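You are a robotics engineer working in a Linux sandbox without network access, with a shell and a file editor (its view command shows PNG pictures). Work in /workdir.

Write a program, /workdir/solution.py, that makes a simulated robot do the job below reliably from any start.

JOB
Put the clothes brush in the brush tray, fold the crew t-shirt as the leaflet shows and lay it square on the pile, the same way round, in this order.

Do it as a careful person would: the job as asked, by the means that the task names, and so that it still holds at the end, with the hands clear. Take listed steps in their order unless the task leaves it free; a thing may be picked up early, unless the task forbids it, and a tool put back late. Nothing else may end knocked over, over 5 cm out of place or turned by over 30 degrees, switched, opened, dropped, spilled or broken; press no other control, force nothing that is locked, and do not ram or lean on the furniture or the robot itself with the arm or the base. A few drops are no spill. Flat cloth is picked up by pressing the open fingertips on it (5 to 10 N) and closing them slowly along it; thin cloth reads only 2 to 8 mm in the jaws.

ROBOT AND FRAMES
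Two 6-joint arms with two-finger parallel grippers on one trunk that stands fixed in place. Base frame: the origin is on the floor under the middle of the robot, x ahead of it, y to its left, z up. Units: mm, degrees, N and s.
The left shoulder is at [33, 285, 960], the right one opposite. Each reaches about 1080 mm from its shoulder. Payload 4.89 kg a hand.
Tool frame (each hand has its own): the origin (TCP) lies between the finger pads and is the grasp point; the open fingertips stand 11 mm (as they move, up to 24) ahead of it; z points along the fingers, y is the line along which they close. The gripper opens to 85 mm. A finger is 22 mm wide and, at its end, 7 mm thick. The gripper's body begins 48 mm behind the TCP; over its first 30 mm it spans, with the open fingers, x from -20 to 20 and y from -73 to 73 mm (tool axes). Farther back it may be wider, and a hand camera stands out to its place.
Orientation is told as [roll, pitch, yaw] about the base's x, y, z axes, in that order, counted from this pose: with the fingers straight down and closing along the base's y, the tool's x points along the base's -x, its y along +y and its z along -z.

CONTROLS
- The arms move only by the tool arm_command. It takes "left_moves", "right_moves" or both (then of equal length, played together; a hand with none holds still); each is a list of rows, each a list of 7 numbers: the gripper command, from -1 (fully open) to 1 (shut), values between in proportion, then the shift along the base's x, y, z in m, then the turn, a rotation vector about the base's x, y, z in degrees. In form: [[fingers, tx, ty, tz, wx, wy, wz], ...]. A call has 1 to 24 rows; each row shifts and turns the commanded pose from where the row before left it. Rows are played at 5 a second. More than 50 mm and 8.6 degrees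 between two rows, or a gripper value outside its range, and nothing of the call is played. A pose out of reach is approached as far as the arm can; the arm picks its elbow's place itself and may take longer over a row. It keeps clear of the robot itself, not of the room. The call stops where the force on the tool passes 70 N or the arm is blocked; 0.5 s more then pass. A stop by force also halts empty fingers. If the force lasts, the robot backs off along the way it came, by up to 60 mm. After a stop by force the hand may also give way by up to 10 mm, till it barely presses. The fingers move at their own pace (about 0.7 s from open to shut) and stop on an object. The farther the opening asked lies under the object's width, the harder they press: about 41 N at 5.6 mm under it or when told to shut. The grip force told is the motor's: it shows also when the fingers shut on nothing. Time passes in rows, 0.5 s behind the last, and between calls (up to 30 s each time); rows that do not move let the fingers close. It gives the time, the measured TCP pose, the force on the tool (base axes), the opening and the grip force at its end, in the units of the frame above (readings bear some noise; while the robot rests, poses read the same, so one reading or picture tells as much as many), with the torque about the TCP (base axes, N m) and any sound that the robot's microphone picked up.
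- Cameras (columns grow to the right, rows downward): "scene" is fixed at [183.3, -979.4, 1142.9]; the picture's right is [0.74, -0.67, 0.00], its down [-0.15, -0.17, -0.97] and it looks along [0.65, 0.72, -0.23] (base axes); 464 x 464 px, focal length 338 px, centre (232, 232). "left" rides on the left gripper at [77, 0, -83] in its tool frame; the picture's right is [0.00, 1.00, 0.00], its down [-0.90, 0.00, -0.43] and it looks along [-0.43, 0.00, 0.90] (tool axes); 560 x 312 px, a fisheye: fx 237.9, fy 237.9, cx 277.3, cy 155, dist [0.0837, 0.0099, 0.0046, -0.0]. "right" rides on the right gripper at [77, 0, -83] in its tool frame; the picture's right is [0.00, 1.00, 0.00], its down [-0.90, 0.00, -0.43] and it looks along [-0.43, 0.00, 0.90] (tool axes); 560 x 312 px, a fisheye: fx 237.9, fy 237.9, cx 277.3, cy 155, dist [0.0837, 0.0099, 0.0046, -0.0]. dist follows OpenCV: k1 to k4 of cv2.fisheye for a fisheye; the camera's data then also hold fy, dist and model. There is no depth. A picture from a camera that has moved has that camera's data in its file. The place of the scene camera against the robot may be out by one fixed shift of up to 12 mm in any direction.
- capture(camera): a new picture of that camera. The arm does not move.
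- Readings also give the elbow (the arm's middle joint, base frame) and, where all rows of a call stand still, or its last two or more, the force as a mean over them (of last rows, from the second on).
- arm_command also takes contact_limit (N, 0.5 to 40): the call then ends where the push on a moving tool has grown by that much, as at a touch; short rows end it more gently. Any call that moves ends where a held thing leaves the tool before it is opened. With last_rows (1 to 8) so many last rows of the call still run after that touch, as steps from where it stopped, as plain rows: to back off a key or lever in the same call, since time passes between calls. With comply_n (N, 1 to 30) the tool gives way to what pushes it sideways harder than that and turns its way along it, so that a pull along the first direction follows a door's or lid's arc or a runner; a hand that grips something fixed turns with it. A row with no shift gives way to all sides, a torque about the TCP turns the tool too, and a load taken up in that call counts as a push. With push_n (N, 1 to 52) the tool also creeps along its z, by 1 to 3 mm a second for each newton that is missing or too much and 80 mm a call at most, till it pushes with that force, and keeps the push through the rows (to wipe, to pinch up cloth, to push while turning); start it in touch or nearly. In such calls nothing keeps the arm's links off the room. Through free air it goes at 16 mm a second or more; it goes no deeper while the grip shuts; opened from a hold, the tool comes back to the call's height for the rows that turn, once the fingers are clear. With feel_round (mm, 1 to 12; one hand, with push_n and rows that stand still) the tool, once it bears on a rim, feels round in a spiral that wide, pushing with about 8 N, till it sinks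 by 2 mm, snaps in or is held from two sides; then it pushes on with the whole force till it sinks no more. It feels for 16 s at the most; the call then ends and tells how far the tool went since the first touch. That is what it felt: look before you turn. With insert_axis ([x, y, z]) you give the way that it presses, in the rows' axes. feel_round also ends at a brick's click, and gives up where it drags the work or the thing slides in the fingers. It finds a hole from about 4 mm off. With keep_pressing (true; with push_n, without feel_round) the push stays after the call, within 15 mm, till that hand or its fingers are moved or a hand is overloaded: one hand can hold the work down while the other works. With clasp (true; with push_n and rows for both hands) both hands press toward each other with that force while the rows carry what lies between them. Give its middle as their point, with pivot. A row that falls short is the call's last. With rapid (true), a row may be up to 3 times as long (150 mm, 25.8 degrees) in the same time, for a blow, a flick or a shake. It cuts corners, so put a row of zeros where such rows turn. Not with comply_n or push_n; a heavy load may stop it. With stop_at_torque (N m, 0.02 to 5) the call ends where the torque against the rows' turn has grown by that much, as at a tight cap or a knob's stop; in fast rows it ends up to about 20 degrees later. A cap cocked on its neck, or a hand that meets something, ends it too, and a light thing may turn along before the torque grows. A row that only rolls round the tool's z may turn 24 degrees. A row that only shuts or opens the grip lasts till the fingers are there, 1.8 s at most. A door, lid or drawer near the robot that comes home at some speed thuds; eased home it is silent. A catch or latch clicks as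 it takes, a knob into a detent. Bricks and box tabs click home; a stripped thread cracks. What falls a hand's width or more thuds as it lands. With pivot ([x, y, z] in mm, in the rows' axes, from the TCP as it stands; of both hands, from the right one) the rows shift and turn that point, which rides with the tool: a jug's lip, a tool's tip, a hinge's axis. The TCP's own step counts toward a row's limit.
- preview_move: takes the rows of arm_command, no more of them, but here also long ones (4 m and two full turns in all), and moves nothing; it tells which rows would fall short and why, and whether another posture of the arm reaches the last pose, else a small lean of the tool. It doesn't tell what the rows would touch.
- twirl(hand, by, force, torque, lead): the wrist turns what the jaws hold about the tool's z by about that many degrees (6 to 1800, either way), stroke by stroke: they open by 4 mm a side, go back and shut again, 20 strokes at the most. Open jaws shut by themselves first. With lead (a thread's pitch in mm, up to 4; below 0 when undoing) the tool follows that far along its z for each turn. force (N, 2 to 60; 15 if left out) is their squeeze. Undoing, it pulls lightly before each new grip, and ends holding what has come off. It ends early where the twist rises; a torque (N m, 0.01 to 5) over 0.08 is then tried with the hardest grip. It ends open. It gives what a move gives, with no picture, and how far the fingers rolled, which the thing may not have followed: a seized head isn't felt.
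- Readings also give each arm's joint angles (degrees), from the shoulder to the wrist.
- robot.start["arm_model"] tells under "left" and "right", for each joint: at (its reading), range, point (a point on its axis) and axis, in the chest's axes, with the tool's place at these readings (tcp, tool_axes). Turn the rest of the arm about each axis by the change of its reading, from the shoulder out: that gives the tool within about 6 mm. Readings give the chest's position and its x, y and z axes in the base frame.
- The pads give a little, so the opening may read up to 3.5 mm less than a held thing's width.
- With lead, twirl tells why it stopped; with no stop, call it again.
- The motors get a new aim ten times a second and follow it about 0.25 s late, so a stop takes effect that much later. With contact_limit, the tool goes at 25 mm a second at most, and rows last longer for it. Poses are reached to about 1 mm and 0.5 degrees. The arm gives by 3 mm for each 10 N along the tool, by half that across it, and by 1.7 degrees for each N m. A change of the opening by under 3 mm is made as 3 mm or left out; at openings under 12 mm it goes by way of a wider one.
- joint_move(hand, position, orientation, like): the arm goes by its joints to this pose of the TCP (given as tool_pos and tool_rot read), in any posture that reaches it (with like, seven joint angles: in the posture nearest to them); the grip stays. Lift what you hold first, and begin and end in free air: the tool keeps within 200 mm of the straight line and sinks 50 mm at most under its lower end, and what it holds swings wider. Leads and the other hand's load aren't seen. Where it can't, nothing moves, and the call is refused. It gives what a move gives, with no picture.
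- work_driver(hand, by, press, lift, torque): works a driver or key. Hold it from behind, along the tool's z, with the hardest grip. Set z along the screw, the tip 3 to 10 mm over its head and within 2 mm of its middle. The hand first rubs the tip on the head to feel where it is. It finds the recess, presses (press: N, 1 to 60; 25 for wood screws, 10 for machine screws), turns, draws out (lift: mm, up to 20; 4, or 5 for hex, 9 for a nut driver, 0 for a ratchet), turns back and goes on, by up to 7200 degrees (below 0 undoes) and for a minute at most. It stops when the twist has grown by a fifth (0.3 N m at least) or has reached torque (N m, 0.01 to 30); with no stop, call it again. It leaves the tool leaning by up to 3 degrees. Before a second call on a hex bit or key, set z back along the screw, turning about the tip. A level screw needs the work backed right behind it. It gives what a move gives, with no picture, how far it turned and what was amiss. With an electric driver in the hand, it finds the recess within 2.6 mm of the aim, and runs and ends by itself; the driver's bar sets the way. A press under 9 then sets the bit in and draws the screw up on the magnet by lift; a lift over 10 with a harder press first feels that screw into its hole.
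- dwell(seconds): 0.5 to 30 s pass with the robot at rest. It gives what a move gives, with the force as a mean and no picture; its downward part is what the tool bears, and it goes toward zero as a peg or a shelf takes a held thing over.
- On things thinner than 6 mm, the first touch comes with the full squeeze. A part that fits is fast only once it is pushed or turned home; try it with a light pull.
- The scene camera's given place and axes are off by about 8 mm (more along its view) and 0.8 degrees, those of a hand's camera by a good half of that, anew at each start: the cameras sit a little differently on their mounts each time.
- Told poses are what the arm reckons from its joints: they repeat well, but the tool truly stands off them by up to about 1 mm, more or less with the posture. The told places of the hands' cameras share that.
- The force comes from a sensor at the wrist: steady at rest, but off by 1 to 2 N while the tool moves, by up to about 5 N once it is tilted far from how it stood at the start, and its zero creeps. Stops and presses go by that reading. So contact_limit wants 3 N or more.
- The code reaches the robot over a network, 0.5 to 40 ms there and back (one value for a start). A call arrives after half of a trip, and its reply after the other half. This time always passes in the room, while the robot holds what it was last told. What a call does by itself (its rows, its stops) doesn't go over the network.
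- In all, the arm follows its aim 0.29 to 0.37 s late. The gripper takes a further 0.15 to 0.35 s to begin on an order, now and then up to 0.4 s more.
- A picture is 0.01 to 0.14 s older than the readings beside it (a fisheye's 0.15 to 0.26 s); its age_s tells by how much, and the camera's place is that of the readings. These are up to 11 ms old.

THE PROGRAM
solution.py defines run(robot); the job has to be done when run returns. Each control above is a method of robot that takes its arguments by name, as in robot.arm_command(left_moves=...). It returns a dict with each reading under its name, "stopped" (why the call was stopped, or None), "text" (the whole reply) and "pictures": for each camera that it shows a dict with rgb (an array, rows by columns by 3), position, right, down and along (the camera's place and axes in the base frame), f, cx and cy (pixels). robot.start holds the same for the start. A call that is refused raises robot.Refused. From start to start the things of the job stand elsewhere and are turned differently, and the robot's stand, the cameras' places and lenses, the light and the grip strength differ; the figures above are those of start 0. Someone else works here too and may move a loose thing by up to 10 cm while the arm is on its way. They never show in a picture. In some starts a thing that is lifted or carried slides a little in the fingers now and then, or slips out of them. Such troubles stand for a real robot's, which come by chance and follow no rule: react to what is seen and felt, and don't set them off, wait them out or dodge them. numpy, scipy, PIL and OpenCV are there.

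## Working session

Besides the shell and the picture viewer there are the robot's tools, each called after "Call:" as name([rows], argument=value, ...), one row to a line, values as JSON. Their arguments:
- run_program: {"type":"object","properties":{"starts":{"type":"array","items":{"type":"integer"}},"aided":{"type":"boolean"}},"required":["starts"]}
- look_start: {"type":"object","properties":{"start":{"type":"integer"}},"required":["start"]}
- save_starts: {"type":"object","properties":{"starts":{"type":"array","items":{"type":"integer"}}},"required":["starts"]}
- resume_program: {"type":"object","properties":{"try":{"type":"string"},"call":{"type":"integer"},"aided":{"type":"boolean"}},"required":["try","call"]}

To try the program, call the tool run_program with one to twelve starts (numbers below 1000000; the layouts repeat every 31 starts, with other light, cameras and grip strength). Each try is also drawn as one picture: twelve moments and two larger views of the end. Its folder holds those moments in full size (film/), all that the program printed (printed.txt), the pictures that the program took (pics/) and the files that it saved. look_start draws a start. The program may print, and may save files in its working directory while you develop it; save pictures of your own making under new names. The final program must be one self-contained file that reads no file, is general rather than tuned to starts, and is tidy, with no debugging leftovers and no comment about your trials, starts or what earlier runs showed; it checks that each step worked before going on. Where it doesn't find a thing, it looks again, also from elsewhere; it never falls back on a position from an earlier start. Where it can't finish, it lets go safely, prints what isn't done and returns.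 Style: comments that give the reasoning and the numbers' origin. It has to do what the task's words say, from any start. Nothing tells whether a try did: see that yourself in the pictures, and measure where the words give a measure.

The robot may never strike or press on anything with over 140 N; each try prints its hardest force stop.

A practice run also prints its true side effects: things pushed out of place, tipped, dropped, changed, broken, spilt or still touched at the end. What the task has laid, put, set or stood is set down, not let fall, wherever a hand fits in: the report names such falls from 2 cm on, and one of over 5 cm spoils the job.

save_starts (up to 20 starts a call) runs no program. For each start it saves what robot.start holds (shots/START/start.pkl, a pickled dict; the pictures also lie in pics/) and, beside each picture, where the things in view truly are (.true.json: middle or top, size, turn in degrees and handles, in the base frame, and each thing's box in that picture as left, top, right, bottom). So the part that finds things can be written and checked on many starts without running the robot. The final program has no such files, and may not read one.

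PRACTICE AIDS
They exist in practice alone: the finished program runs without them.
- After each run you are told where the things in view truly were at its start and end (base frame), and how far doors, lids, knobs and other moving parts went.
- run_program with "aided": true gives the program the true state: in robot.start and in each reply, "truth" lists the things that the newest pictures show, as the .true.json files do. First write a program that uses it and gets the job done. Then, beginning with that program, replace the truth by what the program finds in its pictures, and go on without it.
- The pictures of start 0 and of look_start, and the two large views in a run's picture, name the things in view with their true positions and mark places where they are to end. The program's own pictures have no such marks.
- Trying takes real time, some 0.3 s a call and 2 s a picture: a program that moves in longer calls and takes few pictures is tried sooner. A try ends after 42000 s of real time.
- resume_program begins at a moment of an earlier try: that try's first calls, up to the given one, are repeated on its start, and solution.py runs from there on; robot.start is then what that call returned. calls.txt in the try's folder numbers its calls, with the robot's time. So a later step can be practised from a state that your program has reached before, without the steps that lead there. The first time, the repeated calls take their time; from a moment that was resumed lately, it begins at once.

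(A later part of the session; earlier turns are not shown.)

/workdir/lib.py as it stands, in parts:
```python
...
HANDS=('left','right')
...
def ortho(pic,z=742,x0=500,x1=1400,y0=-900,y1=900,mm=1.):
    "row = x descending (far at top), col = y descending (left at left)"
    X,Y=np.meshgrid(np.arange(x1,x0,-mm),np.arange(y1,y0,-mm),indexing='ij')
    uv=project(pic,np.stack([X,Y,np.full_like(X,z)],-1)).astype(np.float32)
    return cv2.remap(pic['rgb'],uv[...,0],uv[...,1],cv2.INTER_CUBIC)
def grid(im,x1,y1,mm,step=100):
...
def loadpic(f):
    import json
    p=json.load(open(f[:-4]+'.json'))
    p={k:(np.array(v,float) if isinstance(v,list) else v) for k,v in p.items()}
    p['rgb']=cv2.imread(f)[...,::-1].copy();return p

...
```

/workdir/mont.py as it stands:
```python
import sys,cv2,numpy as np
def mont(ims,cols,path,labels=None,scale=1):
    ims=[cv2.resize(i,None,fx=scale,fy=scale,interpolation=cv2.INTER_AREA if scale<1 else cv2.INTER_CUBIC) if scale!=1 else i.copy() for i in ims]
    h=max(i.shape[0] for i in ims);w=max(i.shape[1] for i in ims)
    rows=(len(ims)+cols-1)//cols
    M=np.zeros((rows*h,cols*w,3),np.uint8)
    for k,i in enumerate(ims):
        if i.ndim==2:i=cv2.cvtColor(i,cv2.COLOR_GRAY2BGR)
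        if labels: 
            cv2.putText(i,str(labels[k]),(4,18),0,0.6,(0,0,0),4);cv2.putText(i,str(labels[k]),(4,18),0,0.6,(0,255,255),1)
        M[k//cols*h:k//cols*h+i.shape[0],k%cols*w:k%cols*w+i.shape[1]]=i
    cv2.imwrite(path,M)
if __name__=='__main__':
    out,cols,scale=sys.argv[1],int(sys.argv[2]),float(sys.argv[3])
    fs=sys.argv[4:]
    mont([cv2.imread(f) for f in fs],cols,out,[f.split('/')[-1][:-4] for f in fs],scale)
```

Call:
run_program(starts=[0,7,18,25,4,9,19,20], aided=true)

```text
start 0: the program ran to its end; ended at 42 s after 33 calls; force stops 0; side effects: none; picture: runs/008_start0/film.png
truly, at the start (base frame, mm): clothes brush middle [821.0, -484.0, 796.0], turned -78.0 degrees; crew tray top [726.0, 347.0, 744.0], turned 8.0 degrees; orange crew t-shirt middle [845.0, 15.0, 749.0], its own corners (two of the hem, then the upper outer ends) [[927.0, -86.0, 775.0], [772.0, 81.0, 765.0], [892.0, -300.0, 741.0], [832.0, 367.0, 741.0]], the middle of its top edge [1032.0, 58.0, 742.0], 50% lying open; brush tray middle [726.0, 347.0, 751.0], turned 8.0 degrees
truly, at the end (base frame, mm): clothes brush middle [821.0, -484.0, 796.0], turned -78.0 degrees; crew tray top [727.0, 563.0, 744.0], turned 8.0 degrees; orange crew t-shirt middle [730.0, 34.0, 707.0], its own corners (two of the hem, then the upper outer ends) [[582.0, 384.0, 618.0], [926.0, 379.0, 752.0], [1026.0, -156.0, 762.0], [585.0, -116.0, 479.0]], the middle of its top edge [684.0, -265.0, 742.0], 71% lying open
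variant 1
down t=16.2 real=184 00:06:00 l:[756.8, 67.7, 776.1] F[-0.3, 0.2, 0.9] gap 40.0/0.1 r:[868.1, -289.7, 764.8] F[-0.3, 0.2, 3.1] gap 40.4/0.5 
shut t=21.8 real=594 00:12:50 l:[757.1, 67.2, 776.4] F[-0.3, 0.1, 0.3] gap 4.0/12.5 r:[868.9, -289.2, 766.1] F[-0.8, -0.3, 5.1] gap 3.1/9.2 
   truth [[921.0, -95.0, 774.0], [770.0, 69.0, 758.0], [890.0, -293.0, 748.0], [835.0, 363.0, 741.0]] [1027.0, 48.0, 742.0] 0.49 811.0
lift t=24.3 real=732 00:15:08 l:[697.6, 108.7, 946.9] F[0.0, 0.0, -0.4] gap 4.0/11.1 r:[787.2, -351.9, 949.9] F[-0.7, -0.1, -0.6] gap 3.1/8.1 
   truth [[866.0, -14.0, 764.0], [710.0, 110.0, 928.0], [808.0, -354.0, 933.0], [799.0, 268.0, 741.0]] [930.0, -80.0, 742.0] 0.38 938.0
up t=27.0 real=839 00:16:55 l:[599.4, 309.9, 1149.8] F[0.1, -0.3, 0.0] gap 4.0/11.6 r:[600.6, -129.2, 1259.8] F[0.1, -0.4, -0.8] gap 3.1/8.1 
   truth [[722.0, 169.0, 748.0], [607.0, 320.0, 1131.0], [611.0, -146.0, 1242.0], [785.0, 170.0, 741.0]] [686.0, -152.0, 871.0] 0.28 1246.0
hang t=28.9 real=903 00:17:59 l:[449.6, 370.2, 1149.2] F[0.3, -1.0, -0.2] gap 4.0/11.4 r:[450.2, -150.3, 1259.6] F[0.9, 0.9, -0.5] gap 2.9/8.6 
   truth [[399.0, 386.0, 677.0], [448.0, 382.0, 1131.0], [445.0, -170.0, 1240.0], [363.0, -114.0, 569.0]] [439.0, -252.0, 876.0] 0.14 1246.0
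edge t=33.2 real=1048 00:20:24 l:[639.8, 369.3, 805.6] F[-0.7, -1.1, -0.6] gap 4.0/11.7 r:[749.0, -150.5, 807.3] F[-1.2, 0.7, -0.4] gap 3.1/9.3 
   truth [[591.0, 393.0, 352.0], [639.0, 381.0, 787.0], [743.0, -169.0, 788.0], [606.0, -85.0, 198.0]] [578.0, -246.0, 541.0] 0.2 798.0
far t=35.5 real=1138 00:21:54 l:[910.1, 370.2, 775.1] F[-0.6, -0.4, 1.0] gap 4.0/12.1 r:[1021.1, -150.1, 774.0] F[0.1, -0.2, -0.4] gap 3.1/8.8 
   truth [[582.0, 384.0, 617.0], [909.0, 382.0, 756.0], [1025.0, -169.0, 753.0], [584.0, -115.0, 481.0]] [685.0, -265.0, 742.0] 0.7 768.0
open t=37.0 real=1181 00:22:37 l:[910.4, 370.7, 777.9] F[-0.2, 0.0, -0.3] gap 44.9/0.0 r:[1021.0, -149.7, 776.6] F[1.2, -1.7, 0.1] gap 44.9/0.1 
let go t=38.3 real=1220 00:23:17 l:[900.9, 380.2, 868.3] F[-0.2, -0.2, 0.1] gap 44.9/0.0 r:[1010.7, -160.4, 868.0] F[0.6, -1.8, -0.9] gap 44.9/0.0 
look t=41.5 real=1230 00:23:26 l:[739.2, 260.6, 1129.7] F[0.1, 0.3, 0.9] gap 84.8/0.2 r:[740.6, -198.6, 1130.0] F[0.6, 1.3, 0.6] gap 84.8/0.0 
   truth [[582.0, 384.0, 618.0], [926.0, 379.0, 752.0], [1026.0, -156.0, 762.0], [585.0, -116.0, 479.0]] [684.0, -265.0, 742.0] 0.71 762.0

start 7: the program ran to its end; ended at 42 s after 34 calls; force stops 0; side effects: none; picture: runs/008_start7/film.png
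truly, at the start (base frame, mm): clothes brush middle [830.0, -501.0, 796.0], turned -73.0 degrees; crew tray top [720.0, 348.0, 744.0], turned 1.0 degrees; orange crew t-shirt middle [845.0, 15.0, 749.0], its own corners (two of the hem, then the upper outer ends) [[927.0, -86.0, 775.0], [772.0, 81.0, 765.0], [892.0, -300.0, 741.0], [832.0, 367.0, 741.0]], the middle of its top edge [1032.0, 58.0, 742.0], 50% lying open; brush tray middle [720.0, 348.0, 751.0], turned 1.0 degrees; folded crew t-shirt middle [842.0, -512.0, 769.0], turned -83.0 degrees; folded crew t-shirt middle [845.0, -501.0, 749.0], turned -86.0 degrees
truly, at the end (base frame, mm): clothes brush middle [830.0, -501.0, 796.0], turned -73.0 degrees; crew tray top [720.0, 562.0, 744.0], turned 1.0 degrees; orange crew t-shirt middle [802.0, 36.0, 738.0], its own corners (two of the hem, then the upper outer ends) [[1069.0, -319.0, 746.0], [593.0, -319.0, 754.0], [574.0, 220.0, 618.0], [801.0, 159.0, 746.0]], the middle of its top edge [834.0, 338.0, 742.0], 79% lying open
] F[-0.7, 0.3, 0.0] gap 39.9/0.1 r:[935.5, -84.7, 788.7] F[-0.9, 1.0, 1.2] gap 2.3/38.4 
down t=18.5 real=354 00:08:49 l:[999.8, 204.7, 766.0] F[-0.1, 1.6, 5.9] gap 39.9/0.6 r:[874.6, -124.7, 859.5] F[-1.0, 1.3, 0.5] gap 2.3/38.8 
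shut t=24.2 real=692 00:14:27 l:[1000.1, 204.0, 767.7] F[-0.5, -0.7, 7.2] gap 3.6/12.4 r:[874.6, -124.8, 859.6] F[-1.0, 0.9, 0.4] gap 2.3/38.9 
   truth [[866.0, -123.0, 843.0], [771.0, 85.0, 765.0], [907.0, -290.0, 741.0], [849.0, 365.0, 741.0]] [1029.0, 77.0, 742.0] 0.49 872.0
lift t=26.0 real=767 00:15:43 l:[939.6, 245.4, 927.8] F[-0.1, -0.5, -0.7] gap 3.1/10.9 r:[855.1, -145.2, 978.4] F[-1.6, 1.3, 0.4] gap 2.3/39.2 
   truth [[846.0, -144.0, 962.0], [773.0, 104.0, 779.0], [995.0, -205.0, 741.0], [851.0, 325.0, 741.0]] [1000.0, 162.0, 814.0] 0.39 990.0
up t=28.8 real=876 00:17:31 l:[599.0, 280.4, 1149.6] F[-0.7, -0.9, -0.9] gap 3.1/11.0 r:[600.2, -270.0, 1220.2] F[0.7, 0.9, -0.4] gap 2.3/38.7 
   truth [[585.0, -267.0, 1209.0], [662.0, -286.0, 742.0], [755.0, 235.0, 741.0], [541.0, 190.0, 933.0]] [613.0, 307.0, 997.0] 0.23 1224.0
hang t=30.9 real=939 00:18:34 l:[450.3, 340.0, 1150.8] F[0.2, -1.4, -0.5] gap 3.1/11.2 r:[450.3, -289.9, 1220.2] F[0.3, 2.7, -0.8] gap 2.3/39.0 
   truth [[437.0, -282.0, 1209.0], [459.0, -300.0, 734.0], [400.0, 228.0, 632.0], [422.0, 175.0, 972.0]] [442.0, 348.0, 993.0] 0.13 1224.0
edge t=34.3 real=1051 00:20:26 l:[640.4, 339.7, 805.1] F[-0.9, -1.4, -0.6] gap 3.1/11.3 r:[709.9, -289.2, 805.1] F[-1.0, 2.3, 0.0] gap 2.3/38.6 
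   truth [[697.0, -282.0, 794.0], [578.0, -306.0, 417.0], [587.0, 235.0, 305.0], [574.0, 171.0, 642.0]] [595.0, 349.0, 673.0] 0.21 809.0
far t=36.8 real=1150 00:22:05 l:[950.0, 339.8, 775.5] F[-0.8, -1.6, 0.3] gap 3.1/11.1 r:[1019.9, -290.2, 775.8] F[-0.6, 1.8, 0.9] gap 2.3/38.9 
   truth [[1011.0, -283.0, 761.0], [592.0, -317.0, 754.0], [575.0, 221.0, 617.0], [798.0, 162.0, 745.0]] [835.0, 343.0, 744.0] 0.77 782.0
open t=38.5 real=1203 00:22:58 l:[950.2, 340.1, 778.6] F[0.5, 0.0, -1.1] gap 45.1/0.0 r:[1020.6, -290.8, 778.7] F[-0.4, 0.3, 0.6] gap 45.6/0.1 
let go t=39.8 real=1315 00:24:50 l:[940.9, 350.1, 868.7] F[-0.9, 0.3, -0.4] gap 45.1/0.0 r:[1010.7, -300.8, 868.7] F[-0.9, 0.7, 0.0] gap 45.6/0.0 
look t=42.3 real=1368 00:25:43 l:[739.2, 260.0, 1129.4] F[-0.7, -0.4, -0.6] gap 85.3/0.0 r:[739.2, -199.6, 1130.0] F[1.3, 0.3, -0.1] gap 85.3/0.0 
   truth [[1069.0, -319.0, 746.0], [593.0, -319.0, 754.0], [574.0, 220.0, 618.0], [801.0, 159.0, 746.0]] [834.0, 338.0, 742.0] 0.79 766.0

start 18: the program ran to its end; ended at 42 s after 32 calls; force stops 0; side effects: none; picture: runs/008_start18/film.png
truly, at the start (base frame, mm): clothes brush middle [852.0, -478.0, 796.0], turned -81.0 degrees; crew tray top [727.0, 351.0, 744.0], turned 7.0 degrees; orange crew t-shirt middle [845.0, 15.0, 749.0], its own corners (two of the hem, then the upper outer ends) [[927.0, -86.0, 775.0], [772.0, 81.0, 765.0], [892.0, -300.0, 741.0], [832.0, 367.0, 741.0]], the middle of its top edge [1032.0, 58.0, 742.0], 50% lying open; brush tray middle [727.0, 351.0, 751.0], turned 7.0 degrees
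truly, at the end (base frame, mm): clothes brush middle [852.0, -478.0, 796.0], turned -81.0 degrees; crew tray top [727.0, 562.0, 744.0], turned 7.0 degrees; orange crew t-shirt middle [798.0, -11.0, 735.0], its own corners (two of the hem, then the upper outer ends) [[588.0, 357.0, 742.0], [1044.0, 331.0, 752.0], [884.0, -208.0, 745.0], [573.0, -166.0, 594.0]], the middle of its top edge [797.0, -314.0, 742.0], 83% lying open
variant 3
down t=17.7 real=201 00:06:56 l:[757.3, 67.4, 776.6] F[-0.3, -0.1, 0.9] gap 40.0/0.0 r:[955.8, -165.1, 766.4] F[-0.6, 0.1, 4.9] gap 40.0/0.4 
shut t=23.4 real=619 00:13:55 l:[757.4, 67.5, 777.1] F[-0.4, 0.6, 0.3] gap 4.4/7.0 r:[955.7, -163.7, 767.6] F[-0.6, 2.0, 7.7] gap 4.0/3.7 
   truth [[924.0, -95.0, 774.0], [770.0, 69.0, 758.0], [907.0, -288.0, 741.0], [840.0, 363.0, 741.0]] [1028.0, 47.0, 742.0] 0.48 811.0
lift t=25.2 real=706 00:15:21 l:[696.1, 107.8, 946.2] F[0.2, 0.3, 0.1] gap 4.4/6.8 r:[874.9, -226.1, 948.4] F[-0.7, 0.7, -1.2] gap 4.0/3.1 
   truth [[955.0, -65.0, 744.0], [709.0, 109.0, 928.0], [889.0, -267.0, 803.0], [859.0, 244.0, 741.0]] [967.0, -109.0, 759.0] 0.34 938.0
up t=27.6 real=795 00:16:50 l:[600.6, 259.9, 1171.1] F[-0.1, -1.1, -0.5] gap 4.4/6.5 r:[599.5, -250.1, 1150.6] F[0.2, 0.4, -0.5] gap 4.0/3.3 
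   truth [[681.0, 209.0, 742.0], [608.0, 269.0, 1153.0], [559.0, -262.0, 1005.0], [813.0, -62.0, 741.0]] [639.0, -291.0, 912.0] 0.28 1161.0
hang t=29.6 real=856 00:17:51 l:[449.9, 319.4, 1169.3] F[-0.1, -0.3, -0.3] gap 4.4/6.9 r:[449.8, -270.1, 1149.7] F[0.3, 0.6, -0.3] gap 4.0/3.3 
   truth [[415.0, 346.0, 689.0], [449.0, 331.0, 1151.0], [416.0, -214.0, 1009.0], [440.0, -181.0, 555.0]] [447.0, -313.0, 905.0] 0.12 1160.0
edge t=32.7 real=950 00:19:25 l:[660.1, 320.6, 804.0] F[-0.6, -1.0, -0.9] gap 4.4/7.1 r:[640.1, -270.6, 804.7] F[-0.5, 0.7, -0.5] gap 4.0/3.7 
   truth [[637.0, 343.0, 367.0], [659.0, 333.0, 786.0], [580.0, -217.0, 681.0], [651.0, -177.0, 233.0]] [587.0, -315.0, 583.0] 0.14 795.0
far t=36.0 real=1078 00:21:34 l:[1020.1, 319.0, 776.6] F[-0.3, -0.6, 0.9] gap 4.4/7.1 r:[999.6, -269.3, 776.1] F[-1.2, 0.4, 0.3] gap 4.0/3.8 
   truth [[588.0, 357.0, 742.0], [1025.0, 331.0, 758.0], [885.0, -209.0, 745.0], [571.0, -166.0, 594.0]] [797.0, -314.0, 742.0] 0.82 770.0
open t=37.6 real=1126 00:22:21 l:[1019.9, 318.9, 779.4] F[0.3, 0.0, 1.0] gap 44.9/0.3 r:[999.6, -269.3, 778.8] F[-0.4, -0.2, -0.2] gap 44.9/0.0 
let go t=38.9 real=1135 00:22:31 l:[1010.2, 329.2, 869.3] F[-0.3, 0.1, 0.8] gap 44.9/0.1 r:[989.3, -279.0, 868.6] F[-0.4, 0.3, -0.5] gap 44.9/0.0 
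look t=42.0 real=1142 00:22:38 l:[740.8, 259.8, 1129.7] F[0.0, 0.2, 0.2] gap 84.7/0.0 r:[740.6, -200.0, 1130.1] F[0.6, 0.0, -0.2] gap 84.7/0.1 
   truth [[588.0, 357.0, 742.0], [1044.0, 331.0, 752.0], [884.0, -208.0, 745.0], [573.0, -166.0, 594.0]] [797.0, -314.0, 742.0] 0.83 759.0

start 25: the program ran to its end; ended at 41 s after 35 calls; force stops 0; side effects: none; picture: runs/008_start25/film.png
truly, at the start (base frame, mm): clothes brush middle [842.0, -513.0, 796.0], turned -90.0 degrees; crew tray top [689.0, 237.0, 744.0], turned 5.0 degrees; orange crew t-shirt middle [845.0, 15.0, 749.0], its own corners (two of the hem, then the upper outer ends) [[927.0, -86.0, 775.0], [772.0, 81.0, 765.0], [892.0, -299.0, 741.0], [832.0, 368.0, 741.0]], the middle of its top edge [1032.0, 59.0, 742.0], 50% lying open; brush tray middle [689.0, 237.0, 751.0], turned 5.0 degrees
truly, at the end (base frame, mm): clothes brush middle [842.0, -513.0, 796.0], turned -90.0 degrees; crew tray top [688.0, 561.0, 744.0], turned 5.0 degrees; orange crew t-shirt middle [738.0, 41.0, 711.0], its own corners (two of the hem, then the upper outer ends) [[950.0, -320.0, 750.0], [583.0, -313.0, 626.0], [579.0, 200.0, 495.0], [1029.0, 211.0, 759.0]], the middle of its top edge [700.0, 343.0, 742.0], 73% lying open
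32.5] F[0.5, -1.1, -0.9] gap 40.0/0.1 r:[934.6, -85.2, 788.6] F[0.2, 0.4, 0.2] gap 2.4/43.1 
down t=19.9 real=374 00:09:50 l:[831.8, 352.0, 764.8] F[-0.2, 0.6, 3.8] gap 40.0/0.3 r:[875.1, -124.7, 859.6] F[0.3, 0.1, -0.5] gap 2.4/43.3 
shut t=21.3 real=445 00:11:01 l:[832.4, 351.5, 766.3] F[1.6, -1.6, 6.3] gap 3.3/43.0 r:[875.1, -124.9, 859.7] F[0.6, 0.0, -0.5] gap 2.4/42.7 
   truth [[867.0, -123.0, 843.0], [772.0, 81.0, 766.0], [892.0, -299.0, 741.0], [832.0, 352.0, 741.0]] [1032.0, 59.0, 742.0] 0.5 871.0
lift t=23.8 real=609 00:13:45 l:[772.2, 391.2, 929.7] F[0.6, -1.7, -0.5] gap 3.3/42.9 r:[854.5, -145.1, 978.6] F[0.1, 1.1, -0.8] gap 2.4/43.1 
   truth [[847.0, -143.0, 962.0], [737.0, 93.0, 783.0], [950.0, -233.0, 741.0], [772.0, 392.0, 904.0]] [978.0, 151.0, 742.0] 0.46 987.0
up t=26.7 real=724 00:15:40 l:[599.2, 170.0, 1259.9] F[0.4, -0.5, -0.8] gap 3.3/42.7 r:[601.0, -269.9, 1149.6] F[0.0, 0.2, -0.2] gap 2.4/43.0 
   truth [[588.0, -266.0, 1138.0], [598.0, -246.0, 730.0], [897.0, 93.0, 744.0], [598.0, 170.0, 1235.0]] [623.0, 245.0, 891.0] 0.29 1248.0
hang t=28.6 real=789 00:16:45 l:[451.0, 230.0, 1258.2] F[1.4, -1.7, -1.6] gap 3.3/42.5 r:[450.4, -290.1, 1150.5] F[-0.1, 0.8, -0.8] gap 2.4/42.5 
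   truth [[438.0, -283.0, 1139.0], [429.0, -293.0, 673.0], [649.0, 185.0, 742.0], [449.0, 229.0, 1234.0]] [414.0, 304.0, 889.0] 0.2 1247.0
edge t=32.9 real=931 00:19:07 l:[749.2, 230.4, 807.0] F[-1.8, -1.8, -0.7] gap 3.3/42.8 r:[639.1, -290.0, 805.6] F[-0.9, 1.2, -0.4] gap 2.4/42.9 
   truth [[627.0, -283.0, 793.0], [602.0, -317.0, 359.0], [574.0, 178.0, 221.0], [748.0, 229.0, 782.0]] [594.0, 332.0, 565.0] 0.21 807.0
far t=35.3 real=1031 00:20:46 l:[1019.5, 229.7, 773.7] F[-0.7, -2.7, 0.0] gap 2.9/43.0 r:[910.1, -289.9, 774.5] F[-1.0, 0.9, -0.4] gap 2.4/42.9 
   truth [[897.0, -283.0, 763.0], [579.0, -311.0, 628.0], [577.0, 195.0, 499.0], [1028.0, 227.0, 750.0]] [701.0, 343.0, 742.0] 0.72 777.0
open t=36.8 real=1083 00:21:39 l:[1019.6, 229.8, 776.8] F[0.9, -0.9, -1.6] gap 44.9/0.1 r:[911.2, -289.8, 778.2] F[0.0, 0.1, -0.6] gap 45.1/0.0 
let go t=38.2 real=1121 00:22:17 l:[1009.3, 239.8, 866.8] F[0.2, -1.7, -0.2] gap 44.9/0.0 r:[900.8, -300.2, 868.6] F[-0.2, 0.1, -0.5] gap 45.1/0.0 
look t=41.2 real=1134 00:22:30 l:[740.4, 259.9, 1129.4] F[0.7, -0.6, 0.3] gap 85.1/0.1 r:[740.1, -199.9, 1129.8] F[-0.4, 0.1, -0.2] gap 85.1/0.0 
   truth [[950.0, -320.0, 750.0], [583.0, -313.0, 626.0], [579.0, 200.0, 495.0], [1029.0, 211.0, 759.0]] [700.0, 343.0, 742.0] 0.73 766.0

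start 4: the program ran to its end; ended at 42 s after 32 calls; force stops 0; side effects: none; picture: runs/008_start4/film.png
truly, at the start (base frame, mm): clothes brush middle [848.0, -448.0, 796.0], turned -90.0 degrees; crew tray top [707.0, 310.0, 744.0], turned 8.0 degrees; orange crew t-shirt middle [845.0, 65.0, 749.0], its own corners (two of the hem, then the upper outer ends) [[927.0, -36.0, 775.0], [772.0, 131.0, 765.0], [892.0, -250.0, 741.0], [832.0, 417.0, 741.0]], the middle of its top edge [1032.0, 108.0, 742.0], 50% lying open; brush tray middle [707.0, 310.0, 751.0], turned 8.0 degrees
truly, at the end (base frame, mm): clothes brush middle [848.0, -448.0, 796.0], turned -90.0 degrees; crew tray top [707.0, 612.0, 744.0], turned 8.0 degrees; orange crew t-shirt middle [979.0, 1.0, 756.0], its own corners (two of the hem, then the upper outer ends) [[850.0, -57.0, 742.0], [817.0, -47.0, 780.0], [1051.0, -283.0, 759.0], [1037.0, 364.0, 742.0]], the middle of its top edge [960.0, 39.0, 744.0], 28% lying open
variant 5
down t=17.3 real=85 00:04:21 l:[832.2, 402.6, 765.1] F[-1.4, -0.5, 5.0] gap 40.0/1.0 r:[868.2, -240.0, 764.9] F[-0.2, 0.3, 2.7] gap 39.7/0.5 
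shut t=23.0 real=519 00:11:35 l:[833.0, 402.2, 766.6] F[-0.2, -1.7, 7.4] gap 3.2/41.7 r:[868.5, -239.8, 766.2] F[-0.5, -0.1, 5.2] gap 3.2/10.2 
   truth [[922.0, -44.0, 775.0], [768.0, 125.0, 766.0], [886.0, -247.0, 750.0], [833.0, 403.0, 741.0]] [1024.0, 101.0, 742.0] 0.48 811.0
lift t=25.7 real=695 00:14:31 l:[771.2, 401.5, 928.6] F[0.3, -1.3, 0.1] gap 3.2/41.8 r:[787.7, -239.8, 949.8] F[0.1, 0.2, -1.6] gap 3.2/9.6 
   truth [[961.0, -44.0, 743.0], [719.0, 99.0, 779.0], [808.0, -245.0, 931.0], [771.0, 402.0, 903.0]] [834.0, 82.0, 746.0] 0.32 935.0
up t=27.8 real=787 00:16:03 l:[600.1, 399.6, 1150.1] F[-0.2, -1.5, -0.6] gap 3.2/41.9 r:[600.3, -260.4, 1150.2] F[0.9, 1.4, -0.6] gap 3.2/10.1 
   truth [[672.0, -45.0, 855.0], [518.0, -57.0, 875.0], [621.0, -266.0, 1132.0], [600.0, 400.0, 1125.0]] [624.0, 76.0, 967.0] 0.2 1138.0
hang t=29.8 real=872 00:17:28 l:[449.2, 459.3, 1150.1] F[0.0, -6.7, -0.4] gap 3.2/42.0 r:[449.6, -278.7, 1150.5] F[0.4, 6.1, -0.8] gap 3.5/12.2 
   truth [[567.0, -29.0, 972.0], [389.0, -30.0, 896.0], [471.0, -284.0, 1131.0], [449.0, 460.0, 1125.0]] [489.0, 99.0, 1040.0] 0.2 1138.0
edge t=32.7 real=1024 00:20:00 l:[639.4, 460.6, 805.4] F[-0.4, -7.0, 0.1] gap 3.2/41.2 r:[638.8, -279.9, 806.3] F[-0.2, 6.1, -0.5] gap 3.5/11.3 
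   truth [[596.0, -27.0, 630.0], [522.0, -27.0, 617.0], [657.0, -278.0, 783.0], [640.0, 461.0, 780.0]] [582.0, 103.0, 729.0] 0.2 810.0
far t=35.7 real=1196 00:22:51 l:[1020.5, 459.1, 776.0] F[-0.9, -7.0, 0.7] gap 3.2/42.4 r:[1020.5, -279.6, 776.0] F[-1.3, 5.4, 0.0] gap 3.5/10.3 
   truth [[853.0, -31.0, 741.0], [820.0, -30.0, 778.0], [1045.0, -276.0, 758.0], [1027.0, 461.0, 751.0]] [948.0, 103.0, 744.0] 0.29 800.0
open t=37.3 real=1370 00:25:46 l:[1021.5, 461.1, 777.2] F[-0.7, -0.1, 0.5] gap 45.2/0.1 r:[1021.2, -282.3, 778.0] F[1.0, -0.9, -0.4] gap 44.7/0.0 
let go t=39.6 real=1450 00:27:05 l:[1011.3, 470.5, 867.4] F[-0.6, 0.0, 0.3] gap 45.2/0.1 r:[1012.0, -291.7, 866.7] F[-0.7, -1.3, -1.0] gap 44.7/0.1 
look t=42.3 real=1458 00:27:14 l:[739.8, 309.7, 1130.8] F[0.5, 0.4, -0.4] gap 85.3/0.0 r:[740.1, -200.2, 1129.4] F[-0.2, 0.6, -0.1] gap 84.7/0.1 
   truth [[850.0, -57.0, 742.0], [817.0, -47.0, 780.0], [1051.0, -283.0, 759.0], [1037.0, 364.0, 742.0]] [960.0, 39.0, 744.0] 0.28 797.0

start 9: the program ran to its end; ended at 47 s after 36 calls; force stops 0; side effects: none; picture: runs/008_start9/film.png
truly, at the start (base frame, mm): clothes brush middle [833.0, -436.0, 796.0], turned -76.0 degrees; crew tray top [684.0, 375.0, 744.0], turned 11.0 degrees; orange crew t-shirt middle [845.0, 65.0, 749.0], its own corners (two of the hem, then the upper outer ends) [[927.0, -36.0, 775.0], [772.0, 131.0, 765.0], [892.0, -250.0, 741.0], [832.0, 417.0, 741.0]], the middle of its top edge [1032.0, 108.0, 742.0], 50% lying open; brush tray middle [684.0, 375.0, 751.0], turned 11.0 degrees; folded crew t-shirt middle [844.0, -448.0, 769.0], turned -87.0 degrees; folded crew t-shirt middle [848.0, -441.0, 749.0], turned -90.0 degrees
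truly, at the end (base frame, mm): clothes brush middle [833.0, -436.0, 796.0], turned -76.0 degrees; crew tray top [685.0, 614.0, 744.0], turned 11.0 degrees; orange crew t-shirt middle [660.0, 79.0, 700.0], its own corners (two of the hem, then the upper outer ends) [[575.0, 432.0, 590.0], [709.0, 431.0, 754.0], [575.0, -111.0, 727.0], [579.0, -86.0, 455.0]], the middle of its top edge [663.0, -221.0, 742.0], 40% lying open
2:56 l:[756.7, 118.5, 777.5] F[0.3, -0.7, 0.9] gap 3.1/9.9 r:[868.6, -239.1, 766.3] F[-0.7, 0.8, 7.6] gap 4.0/9.0 
   truth [[921.0, -44.0, 774.0], [770.0, 119.0, 755.0], [885.0, -248.0, 750.0], [838.0, 415.0, 741.0]] [1027.0, 99.0, 742.0] 0.49 811.0
lift t=22.2 real=730 00:15:05 l:[697.7, 158.3, 946.6] F[-0.3, -0.2, 0.1] gap 3.1/9.2 r:[787.4, -300.3, 949.4] F[0.5, 0.5, -0.8] gap 3.6/8.2 
   truth [[896.0, 20.0, 751.0], [711.0, 159.0, 924.0], [806.0, -309.0, 933.0], [876.0, 299.0, 742.0]] [981.0, -53.0, 742.0] 0.44 936.0
up t=25.2 real=861 00:17:17 l:[599.7, 359.9, 1149.6] F[0.9, -0.6, -0.7] gap 3.1/9.5 r:[600.3, -80.8, 1259.9] F[0.1, 0.1, -0.9] gap 3.6/7.9 
   truth [[678.0, 234.0, 741.0], [608.0, 369.0, 1127.0], [606.0, -98.0, 1244.0], [833.0, 165.0, 741.0]] [684.0, -128.0, 874.0] 0.3 1246.0
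hang t=28.2 real=960 00:18:55 l:[449.6, 419.8, 1150.0] F[0.0, -1.1, -0.1] gap 3.1/9.9 r:[450.6, -100.0, 1261.1] F[0.3, 1.1, -0.6] gap 3.6/7.2 
   truth [[445.0, 433.0, 674.0], [449.0, 432.0, 1127.0], [443.0, -119.0, 1243.0], [431.0, -58.0, 531.0]] [520.0, -175.0, 875.0] 0.09 1247.0
edge t=32.8 real=1114 00:21:29 l:[640.2, 420.0, 804.3] F[-0.6, -0.6, -0.8] gap 3.1/9.7 r:[750.0, -99.9, 805.0] F[-1.5, 0.6, -0.5] gap 4.0/8.6 
   truth [[595.0, 440.0, 348.0], [639.0, 432.0, 781.0], [742.0, -116.0, 789.0], [605.0, -49.0, 199.0]] [591.0, -209.0, 546.0] 0.19 791.0
far t=36.1 real=1292 00:24:27 l:[909.2, 419.8, 775.0] F[-1.3, -0.3, -0.1] gap 3.1/9.2 r:[1020.3, -99.8, 774.4] F[-1.7, 2.2, 1.0] gap 3.6/8.1 
   truth [[580.0, 425.0, 617.0], [908.0, 432.0, 752.0], [1025.0, -118.0, 754.0], [576.0, -77.0, 492.0]] [698.0, -224.0, 742.0] 0.71 768.0
fold t=40.9 real=1671 00:30:47 l:[740.6, 420.0, 785.5] F[-0.6, -0.1, 0.6] gap 3.1/9.1 r:[600.3, -99.7, 785.0] F[0.8, -0.2, -0.2] gap 3.1/6.4 
   truth [[573.0, 433.0, 590.0], [732.0, 432.0, 764.0], [587.0, -118.0, 771.0], [578.0, -87.0, 456.0]] [664.0, -221.0, 742.0] 0.4 773.0
open t=42.5 real=1755 00:32:10 l:[740.6, 420.1, 788.2] F[-0.6, -0.4, 1.2] gap 45.1/0.0 r:[600.2, -99.6, 787.7] F[0.5, -0.5, -0.6] gap 45.1/0.1 
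let go t=43.8 real=1776 00:32:32 l:[730.3, 430.0, 878.0] F[-0.4, -1.1, 0.1] gap 44.7/0.0 r:[590.8, -110.2, 877.0] F[1.0, -0.2, -0.8] gap 45.1/0.1 
look t=46.9 real=1784 00:32:39 l:[739.8, 310.2, 1130.0] F[-0.6, -0.7, 0.0] gap 84.8/0.1 r:[739.4, -200.3, 1130.3] F[0.0, -0.2, -0.3] gap 85.3/0.1 
   truth [[575.0, 432.0, 590.0], [709.0, 431.0, 754.0], [575.0, -111.0, 727.0], [579.0, -86.0, 455.0]] [663.0, -221.0, 742.0] 0.4 766.0

start 19: the program ran to its end; ended at 47 s after 36 calls; force stops 0; side effects: none; picture: runs/008_start19/film.png
truly, at the start (base frame, mm): clothes brush middle [851.0, -472.0, 796.0], turned -82.0 degrees; crew tray top [709.0, 315.0, 744.0], turned 10.0 degrees; orange crew t-shirt middle [845.0, 65.0, 749.0], its own corners (two of the hem, then the upper outer ends) [[927.0, -36.0, 775.0], [772.0, 131.0, 765.0], [892.0, -250.0, 741.0], [832.0, 417.0, 741.0]], the middle of its top edge [1032.0, 108.0, 742.0], 50% lying open; brush tray middle [709.0, 315.0, 751.0], turned 10.0 degrees
truly, at the end (base frame, mm): clothes brush middle [851.0, -472.0, 796.0], turned -82.0 degrees; crew tray top [709.0, 613.0, 744.0], turned 10.0 degrees; orange crew t-shirt middle [787.0, 84.0, 738.0], its own corners (two of the hem, then the upper outer ends) [[839.0, -230.0, 759.0], [600.0, -280.0, 755.0], [574.0, 258.0, 608.0], [790.0, 213.0, 745.0]], the middle of its top edge [820.0, 388.0, 742.0], 70% lying open
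000.6, 254.6, 768.1] F[-2.2, -2.1, 7.2] gap 3.6/8.8 r:[875.3, -74.1, 859.9] F[0.3, 0.2, 1.0] gap 2.3/42.3 
   truth [[867.0, -72.0, 844.0], [771.0, 134.0, 765.0], [904.0, -242.0, 741.0], [842.0, 417.0, 741.0]] [1029.0, 124.0, 742.0] 0.49 871.0
lift t=28.1 real=820 00:16:36 l:[940.0, 294.8, 926.9] F[-1.3, -0.7, -0.6] gap 3.2/6.9 r:[854.6, -95.2, 978.4] F[0.4, 0.8, 1.2] gap 2.3/43.0 
   truth [[846.0, -93.0, 962.0], [763.0, 153.0, 779.0], [993.0, -159.0, 741.0], [845.0, 381.0, 741.0]] [1002.0, 210.0, 812.0] 0.4 988.0
up t=31.0 real=932 00:18:27 l:[599.5, 329.8, 1150.3] F[-0.4, -0.2, -0.7] gap 3.2/6.6 r:[599.0, -220.6, 1220.7] F[0.1, 1.1, -0.6] gap 2.3/42.7 
   truth [[585.0, -217.0, 1209.0], [636.0, -243.0, 742.0], [756.0, 279.0, 741.0], [567.0, 243.0, 926.0]] [611.0, 358.0, 992.0] 0.22 1224.0
hang t=33.1 real=999 00:19:35 l:[449.9, 390.1, 1150.2] F[0.1, -1.4, -1.0] gap 3.2/6.0 r:[450.7, -239.4, 1219.8] F[0.1, 1.9, 0.0] gap 2.3/42.6 
   truth [[438.0, -233.0, 1208.0], [455.0, -259.0, 735.0], [397.0, 274.0, 627.0], [420.0, 232.0, 960.0]] [422.0, 396.0, 989.0] 0.14 1223.0
edge t=36.5 real=1100 00:21:15 l:[639.9, 390.3, 804.6] F[-0.7, -1.1, -0.9] gap 3.2/7.2 r:[709.4, -240.1, 805.0] F[-0.4, 2.1, 0.1] gap 2.3/42.4 
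   truth [[697.0, -233.0, 793.0], [580.0, -266.0, 419.0], [592.0, 274.0, 295.0], [573.0, 227.0, 631.0]] [593.0, 396.0, 662.0] 0.2 807.0
far t=39.2 real=1197 00:22:53 l:[950.9, 390.2, 775.1] F[-0.5, -1.1, -0.4] gap 3.2/6.2 r:[1020.7, -241.1, 776.0] F[0.2, 1.7, 1.2] gap 2.3/42.8 
   truth [[1013.0, -234.0, 761.0], [600.0, -280.0, 755.0], [579.0, 257.0, 608.0], [790.0, 213.0, 745.0]] [822.0, 390.0, 744.0] 0.77 783.0
fold t=41.5 real=1423 00:26:39 l:[950.9, 390.2, 775.1] F[-0.8, -0.5, -0.6] gap 3.2/6.8 r:[859.4, -239.5, 785.1] F[0.2, 1.4, 0.3] gap 2.3/43.0 
   truth [[843.0, -233.0, 778.0], [600.0, -280.0, 755.0], [573.0, 258.0, 608.0], [790.0, 214.0, 745.0]] [822.0, 390.0, 744.0] 0.69 783.0
open t=43.1 real=1522 00:28:17 l:[950.8, 389.8, 778.1] F[-0.1, 0.0, -0.6] gap 44.8/0.1 r:[859.3, -239.8, 788.0] F[-0.7, 0.8, -0.4] gap 44.8/0.1 
let go t=44.3 real=1591 00:29:27 l:[941.0, 400.0, 868.2] F[-0.1, -0.3, -1.1] gap 44.8/0.1 r:[849.7, -249.4, 877.1] F[-0.7, 1.3, -0.1] gap 44.8/0.0 
look t=46.8 real=1632 00:30:07 l:[739.6, 310.1, 1130.0] F[0.7, 0.5, -0.6] gap 84.8/0.1 r:[739.7, -200.2, 1130.7] F[0.0, 0.7, -0.1] gap 84.8/0.2 
   truth [[839.0, -230.0, 759.0], [600.0, -280.0, 755.0], [574.0, 258.0, 608.0], [790.0, 213.0, 745.0]] [820.0, 388.0, 742.0] 0.7 781.0

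start 20: the program ran to its end; ended at 44 s after 32 calls; force stops 0; side effects: none; picture: runs/008_start20/film.png
truly, at the start (base frame, mm): clothes brush middle [830.0, -426.0, 796.0], turned -81.0 degrees; crew tray top [705.0, 331.0, 744.0], turned 7.0 degrees; orange crew t-shirt middle [845.0, 65.0, 749.0], its own corners (two of the hem, then the upper outer ends) [[927.0, -36.0, 775.0], [772.0, 131.0, 765.0], [892.0, -250.0, 741.0], [832.0, 417.0, 741.0]], the middle of its top edge [1032.0, 108.0, 742.0], 50% lying open; brush tray middle [705.0, 331.0, 751.0], turned 7.0 degrees; folded crew t-shirt middle [841.0, -438.0, 769.0], turned -91.0 degrees; folded crew t-shirt middle [846.0, -437.0, 749.0], turned -94.0 degrees
truly, at the end (base frame, mm): clothes brush middle [830.0, -426.0, 796.0], turned -81.0 degrees; crew tray top [705.0, 612.0, 744.0], turned 7.0 degrees; orange crew t-shirt middle [755.0, 84.0, 714.0], its own corners (two of the hem, then the upper outer ends) [[574.0, 245.0, 490.0], [555.0, -12.0, 562.0], [888.0, -127.0, 741.0], [773.0, 300.0, 741.0]], the middle of its top edge [1021.0, 127.0, 742.0], 53% lying open; folded crew t-shirt middle [841.0, -438.0, 769.0], turned -91.0 degrees
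variant 8
down t=16.3 real=86 00:04:21 l:[1000.5, 255.1, 765.1] F[0.2, 0.2, 3.4] gap 40.0/0.2 r:[955.5, -115.3, 766.4] F[-0.3, 0.3, 3.7] gap 40.8/0.1 
shut t=22.0 real=512 00:11:27 l:[1000.2, 254.2, 766.9] F[-0.3, -1.8, 6.6] gap 4.0/10.0 r:[954.8, -113.6, 767.9] F[-0.6, 3.6, 6.3] gap 4.4/4.9 
   truth [[929.0, -40.0, 775.0], [777.0, 130.0, 765.0], [907.0, -237.0, 741.0], [845.0, 415.0, 741.0]] [1021.0, 118.0, 742.0] 0.48 811.0
lift t=23.7 real=640 00:13:35 l:[940.0, 255.3, 928.7] F[-0.5, -2.0, -0.8] gap 3.6/8.8 r:[874.9, -116.3, 947.9] F[0.1, 2.8, -2.3] gap 4.4/4.4 
   truth [[777.0, -83.0, 801.0], [812.0, 118.0, 761.0], [923.0, -143.0, 812.0], [901.0, 396.0, 744.0]] [951.0, 118.0, 921.0] 0.29 956.0
up t=27.4 real=789 00:16:04 l:[601.5, 190.0, 1149.4] F[-1.0, -0.5, -0.1] gap 3.2/8.3 r:[600.9, -82.4, 1150.6] F[-0.2, 0.5, -0.8] gap 4.0/3.2 
   truth [[553.0, -12.0, 730.0], [545.0, 133.0, 668.0], [645.0, -99.0, 1017.0], [607.0, 228.0, 920.0]] [639.0, 100.0, 1044.0] 0.13 1141.0
hang t=30.5 real=893 00:17:47 l:[449.4, 249.4, 1150.1] F[-0.7, -0.4, -0.6] gap 3.2/8.6 r:[448.9, -99.3, 1150.7] F[0.4, 0.6, -0.7] gap 4.0/3.9 
   truth [[399.0, 9.0, 737.0], [398.0, 156.0, 677.0], [495.0, -122.0, 1019.0], [452.0, 290.0, 920.0]] [482.0, 127.0, 1102.0] 0.14 1141.0
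edge t=34.3 real=1034 00:20:09 l:[639.6, 251.3, 805.7] F[-0.6, -0.2, -1.2] gap 3.2/8.2 r:[640.2, -99.9, 805.5] F[-0.9, 0.5, -1.3] gap 4.0/3.6 
   truth [[592.0, 10.0, 397.0], [595.0, 155.0, 335.0], [620.0, -131.0, 676.0], [613.0, 287.0, 577.0]] [668.0, 127.0, 756.0] 0.14 797.0
far t=37.4 real=1153 00:22:08 l:[999.8, 250.4, 774.2] F[-1.4, -0.6, -0.9] gap 3.2/8.1 r:[1000.1, -100.0, 774.1] F[-1.2, 0.4, -1.8] gap 4.0/3.4 
   truth [[585.0, 252.0, 492.0], [564.0, -11.0, 562.0], [890.0, -126.0, 741.0], [773.0, 299.0, 741.0]] [1023.0, 128.0, 742.0] 0.53 767.0
open t=39.0 real=1200 00:22:55 l:[1000.2, 250.2, 777.6] F[-0.1, 0.2, 0.1] gap 45.2/0.0 r:[1000.0, -100.0, 777.1] F[-0.6, 0.6, -1.9] gap 44.8/0.1 
let go t=40.2 real=1260 00:23:54 l:[990.7, 260.1, 867.6] F[-0.3, 0.9, 0.0] gap 45.2/0.1 r:[990.1, -110.3, 866.5] F[-0.3, 0.8, -2.2] gap 44.8/0.1 
look t=43.6 real=1270 00:24:05 l:[740.2, 308.5, 1129.3] F[0.2, -1.0, 0.6] gap 85.2/0.1 r:[739.4, -200.1, 1130.4] F[0.1, -0.1, 0.8] gap 84.8/0.1 
   truth [[574.0, 245.0, 490.0], [555.0, -12.0, 562.0], [888.0, -127.0, 741.0], [773.0, 300.0, 741.0]] [1021.0, 127.0, 742.0] 0.53 766.0
```

```bash
cd /workdir
cat > top.py <<'E'
import sys,glob
from lib import *
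from mont import mont
def merge(ps,z=743,x0=540,x1=1200,y0=-450,y1=560,mm=1.6):
    X,Y=np.meshgrid(np.arange(x1,x0,-mm),np.arange(y1,y0,-mm),indexing='ij');P=np.stack([X,Y,np.full_like(X,z)],-1)
    best=np.full(X.shape,1e9);out=np.zeros(X.shape+(3,),np.uint8)
    for p in ps:
        o=ortho(p,z,x0,x1,y0,y1,mm);d=np.linalg.norm(P-p['position'],axis=-1)
        dark=cv2.dilate(((o.max(-1)<60)|(np.ptp(o.astype(int),axis=-1)<12)&(o.max(-1)<115)).astype(np.uint8),np.ones((7,7)))>0
        d=d+dark*1e4;m=d<best;out[m]=o[m];best[m]=d[m]
    return grid(out[...,::-1],x1,y1,mm)
if __name__=='__main__':
    ims=[]
    for r in sys.argv[2:]:
        ims.append(merge([loadpic(sorted(glob.glob(f'{r}/pics/*_{h}.png'))[-1]) for h in HANDS]))
    mont(ims,3,sys.argv[1],[r.split('/')[-1] for r in sys.argv[2:]])
E
python3 top.py v/a.png runs/008_start{0,7,18,25,9,19}; python3 mont.py v/b.png 4 0.9 $(for s in 0 7 18; do ls runs/008_start$s/pics/*scene.png | sed -n '3,6p'; done)
```

```text
(no output)
```

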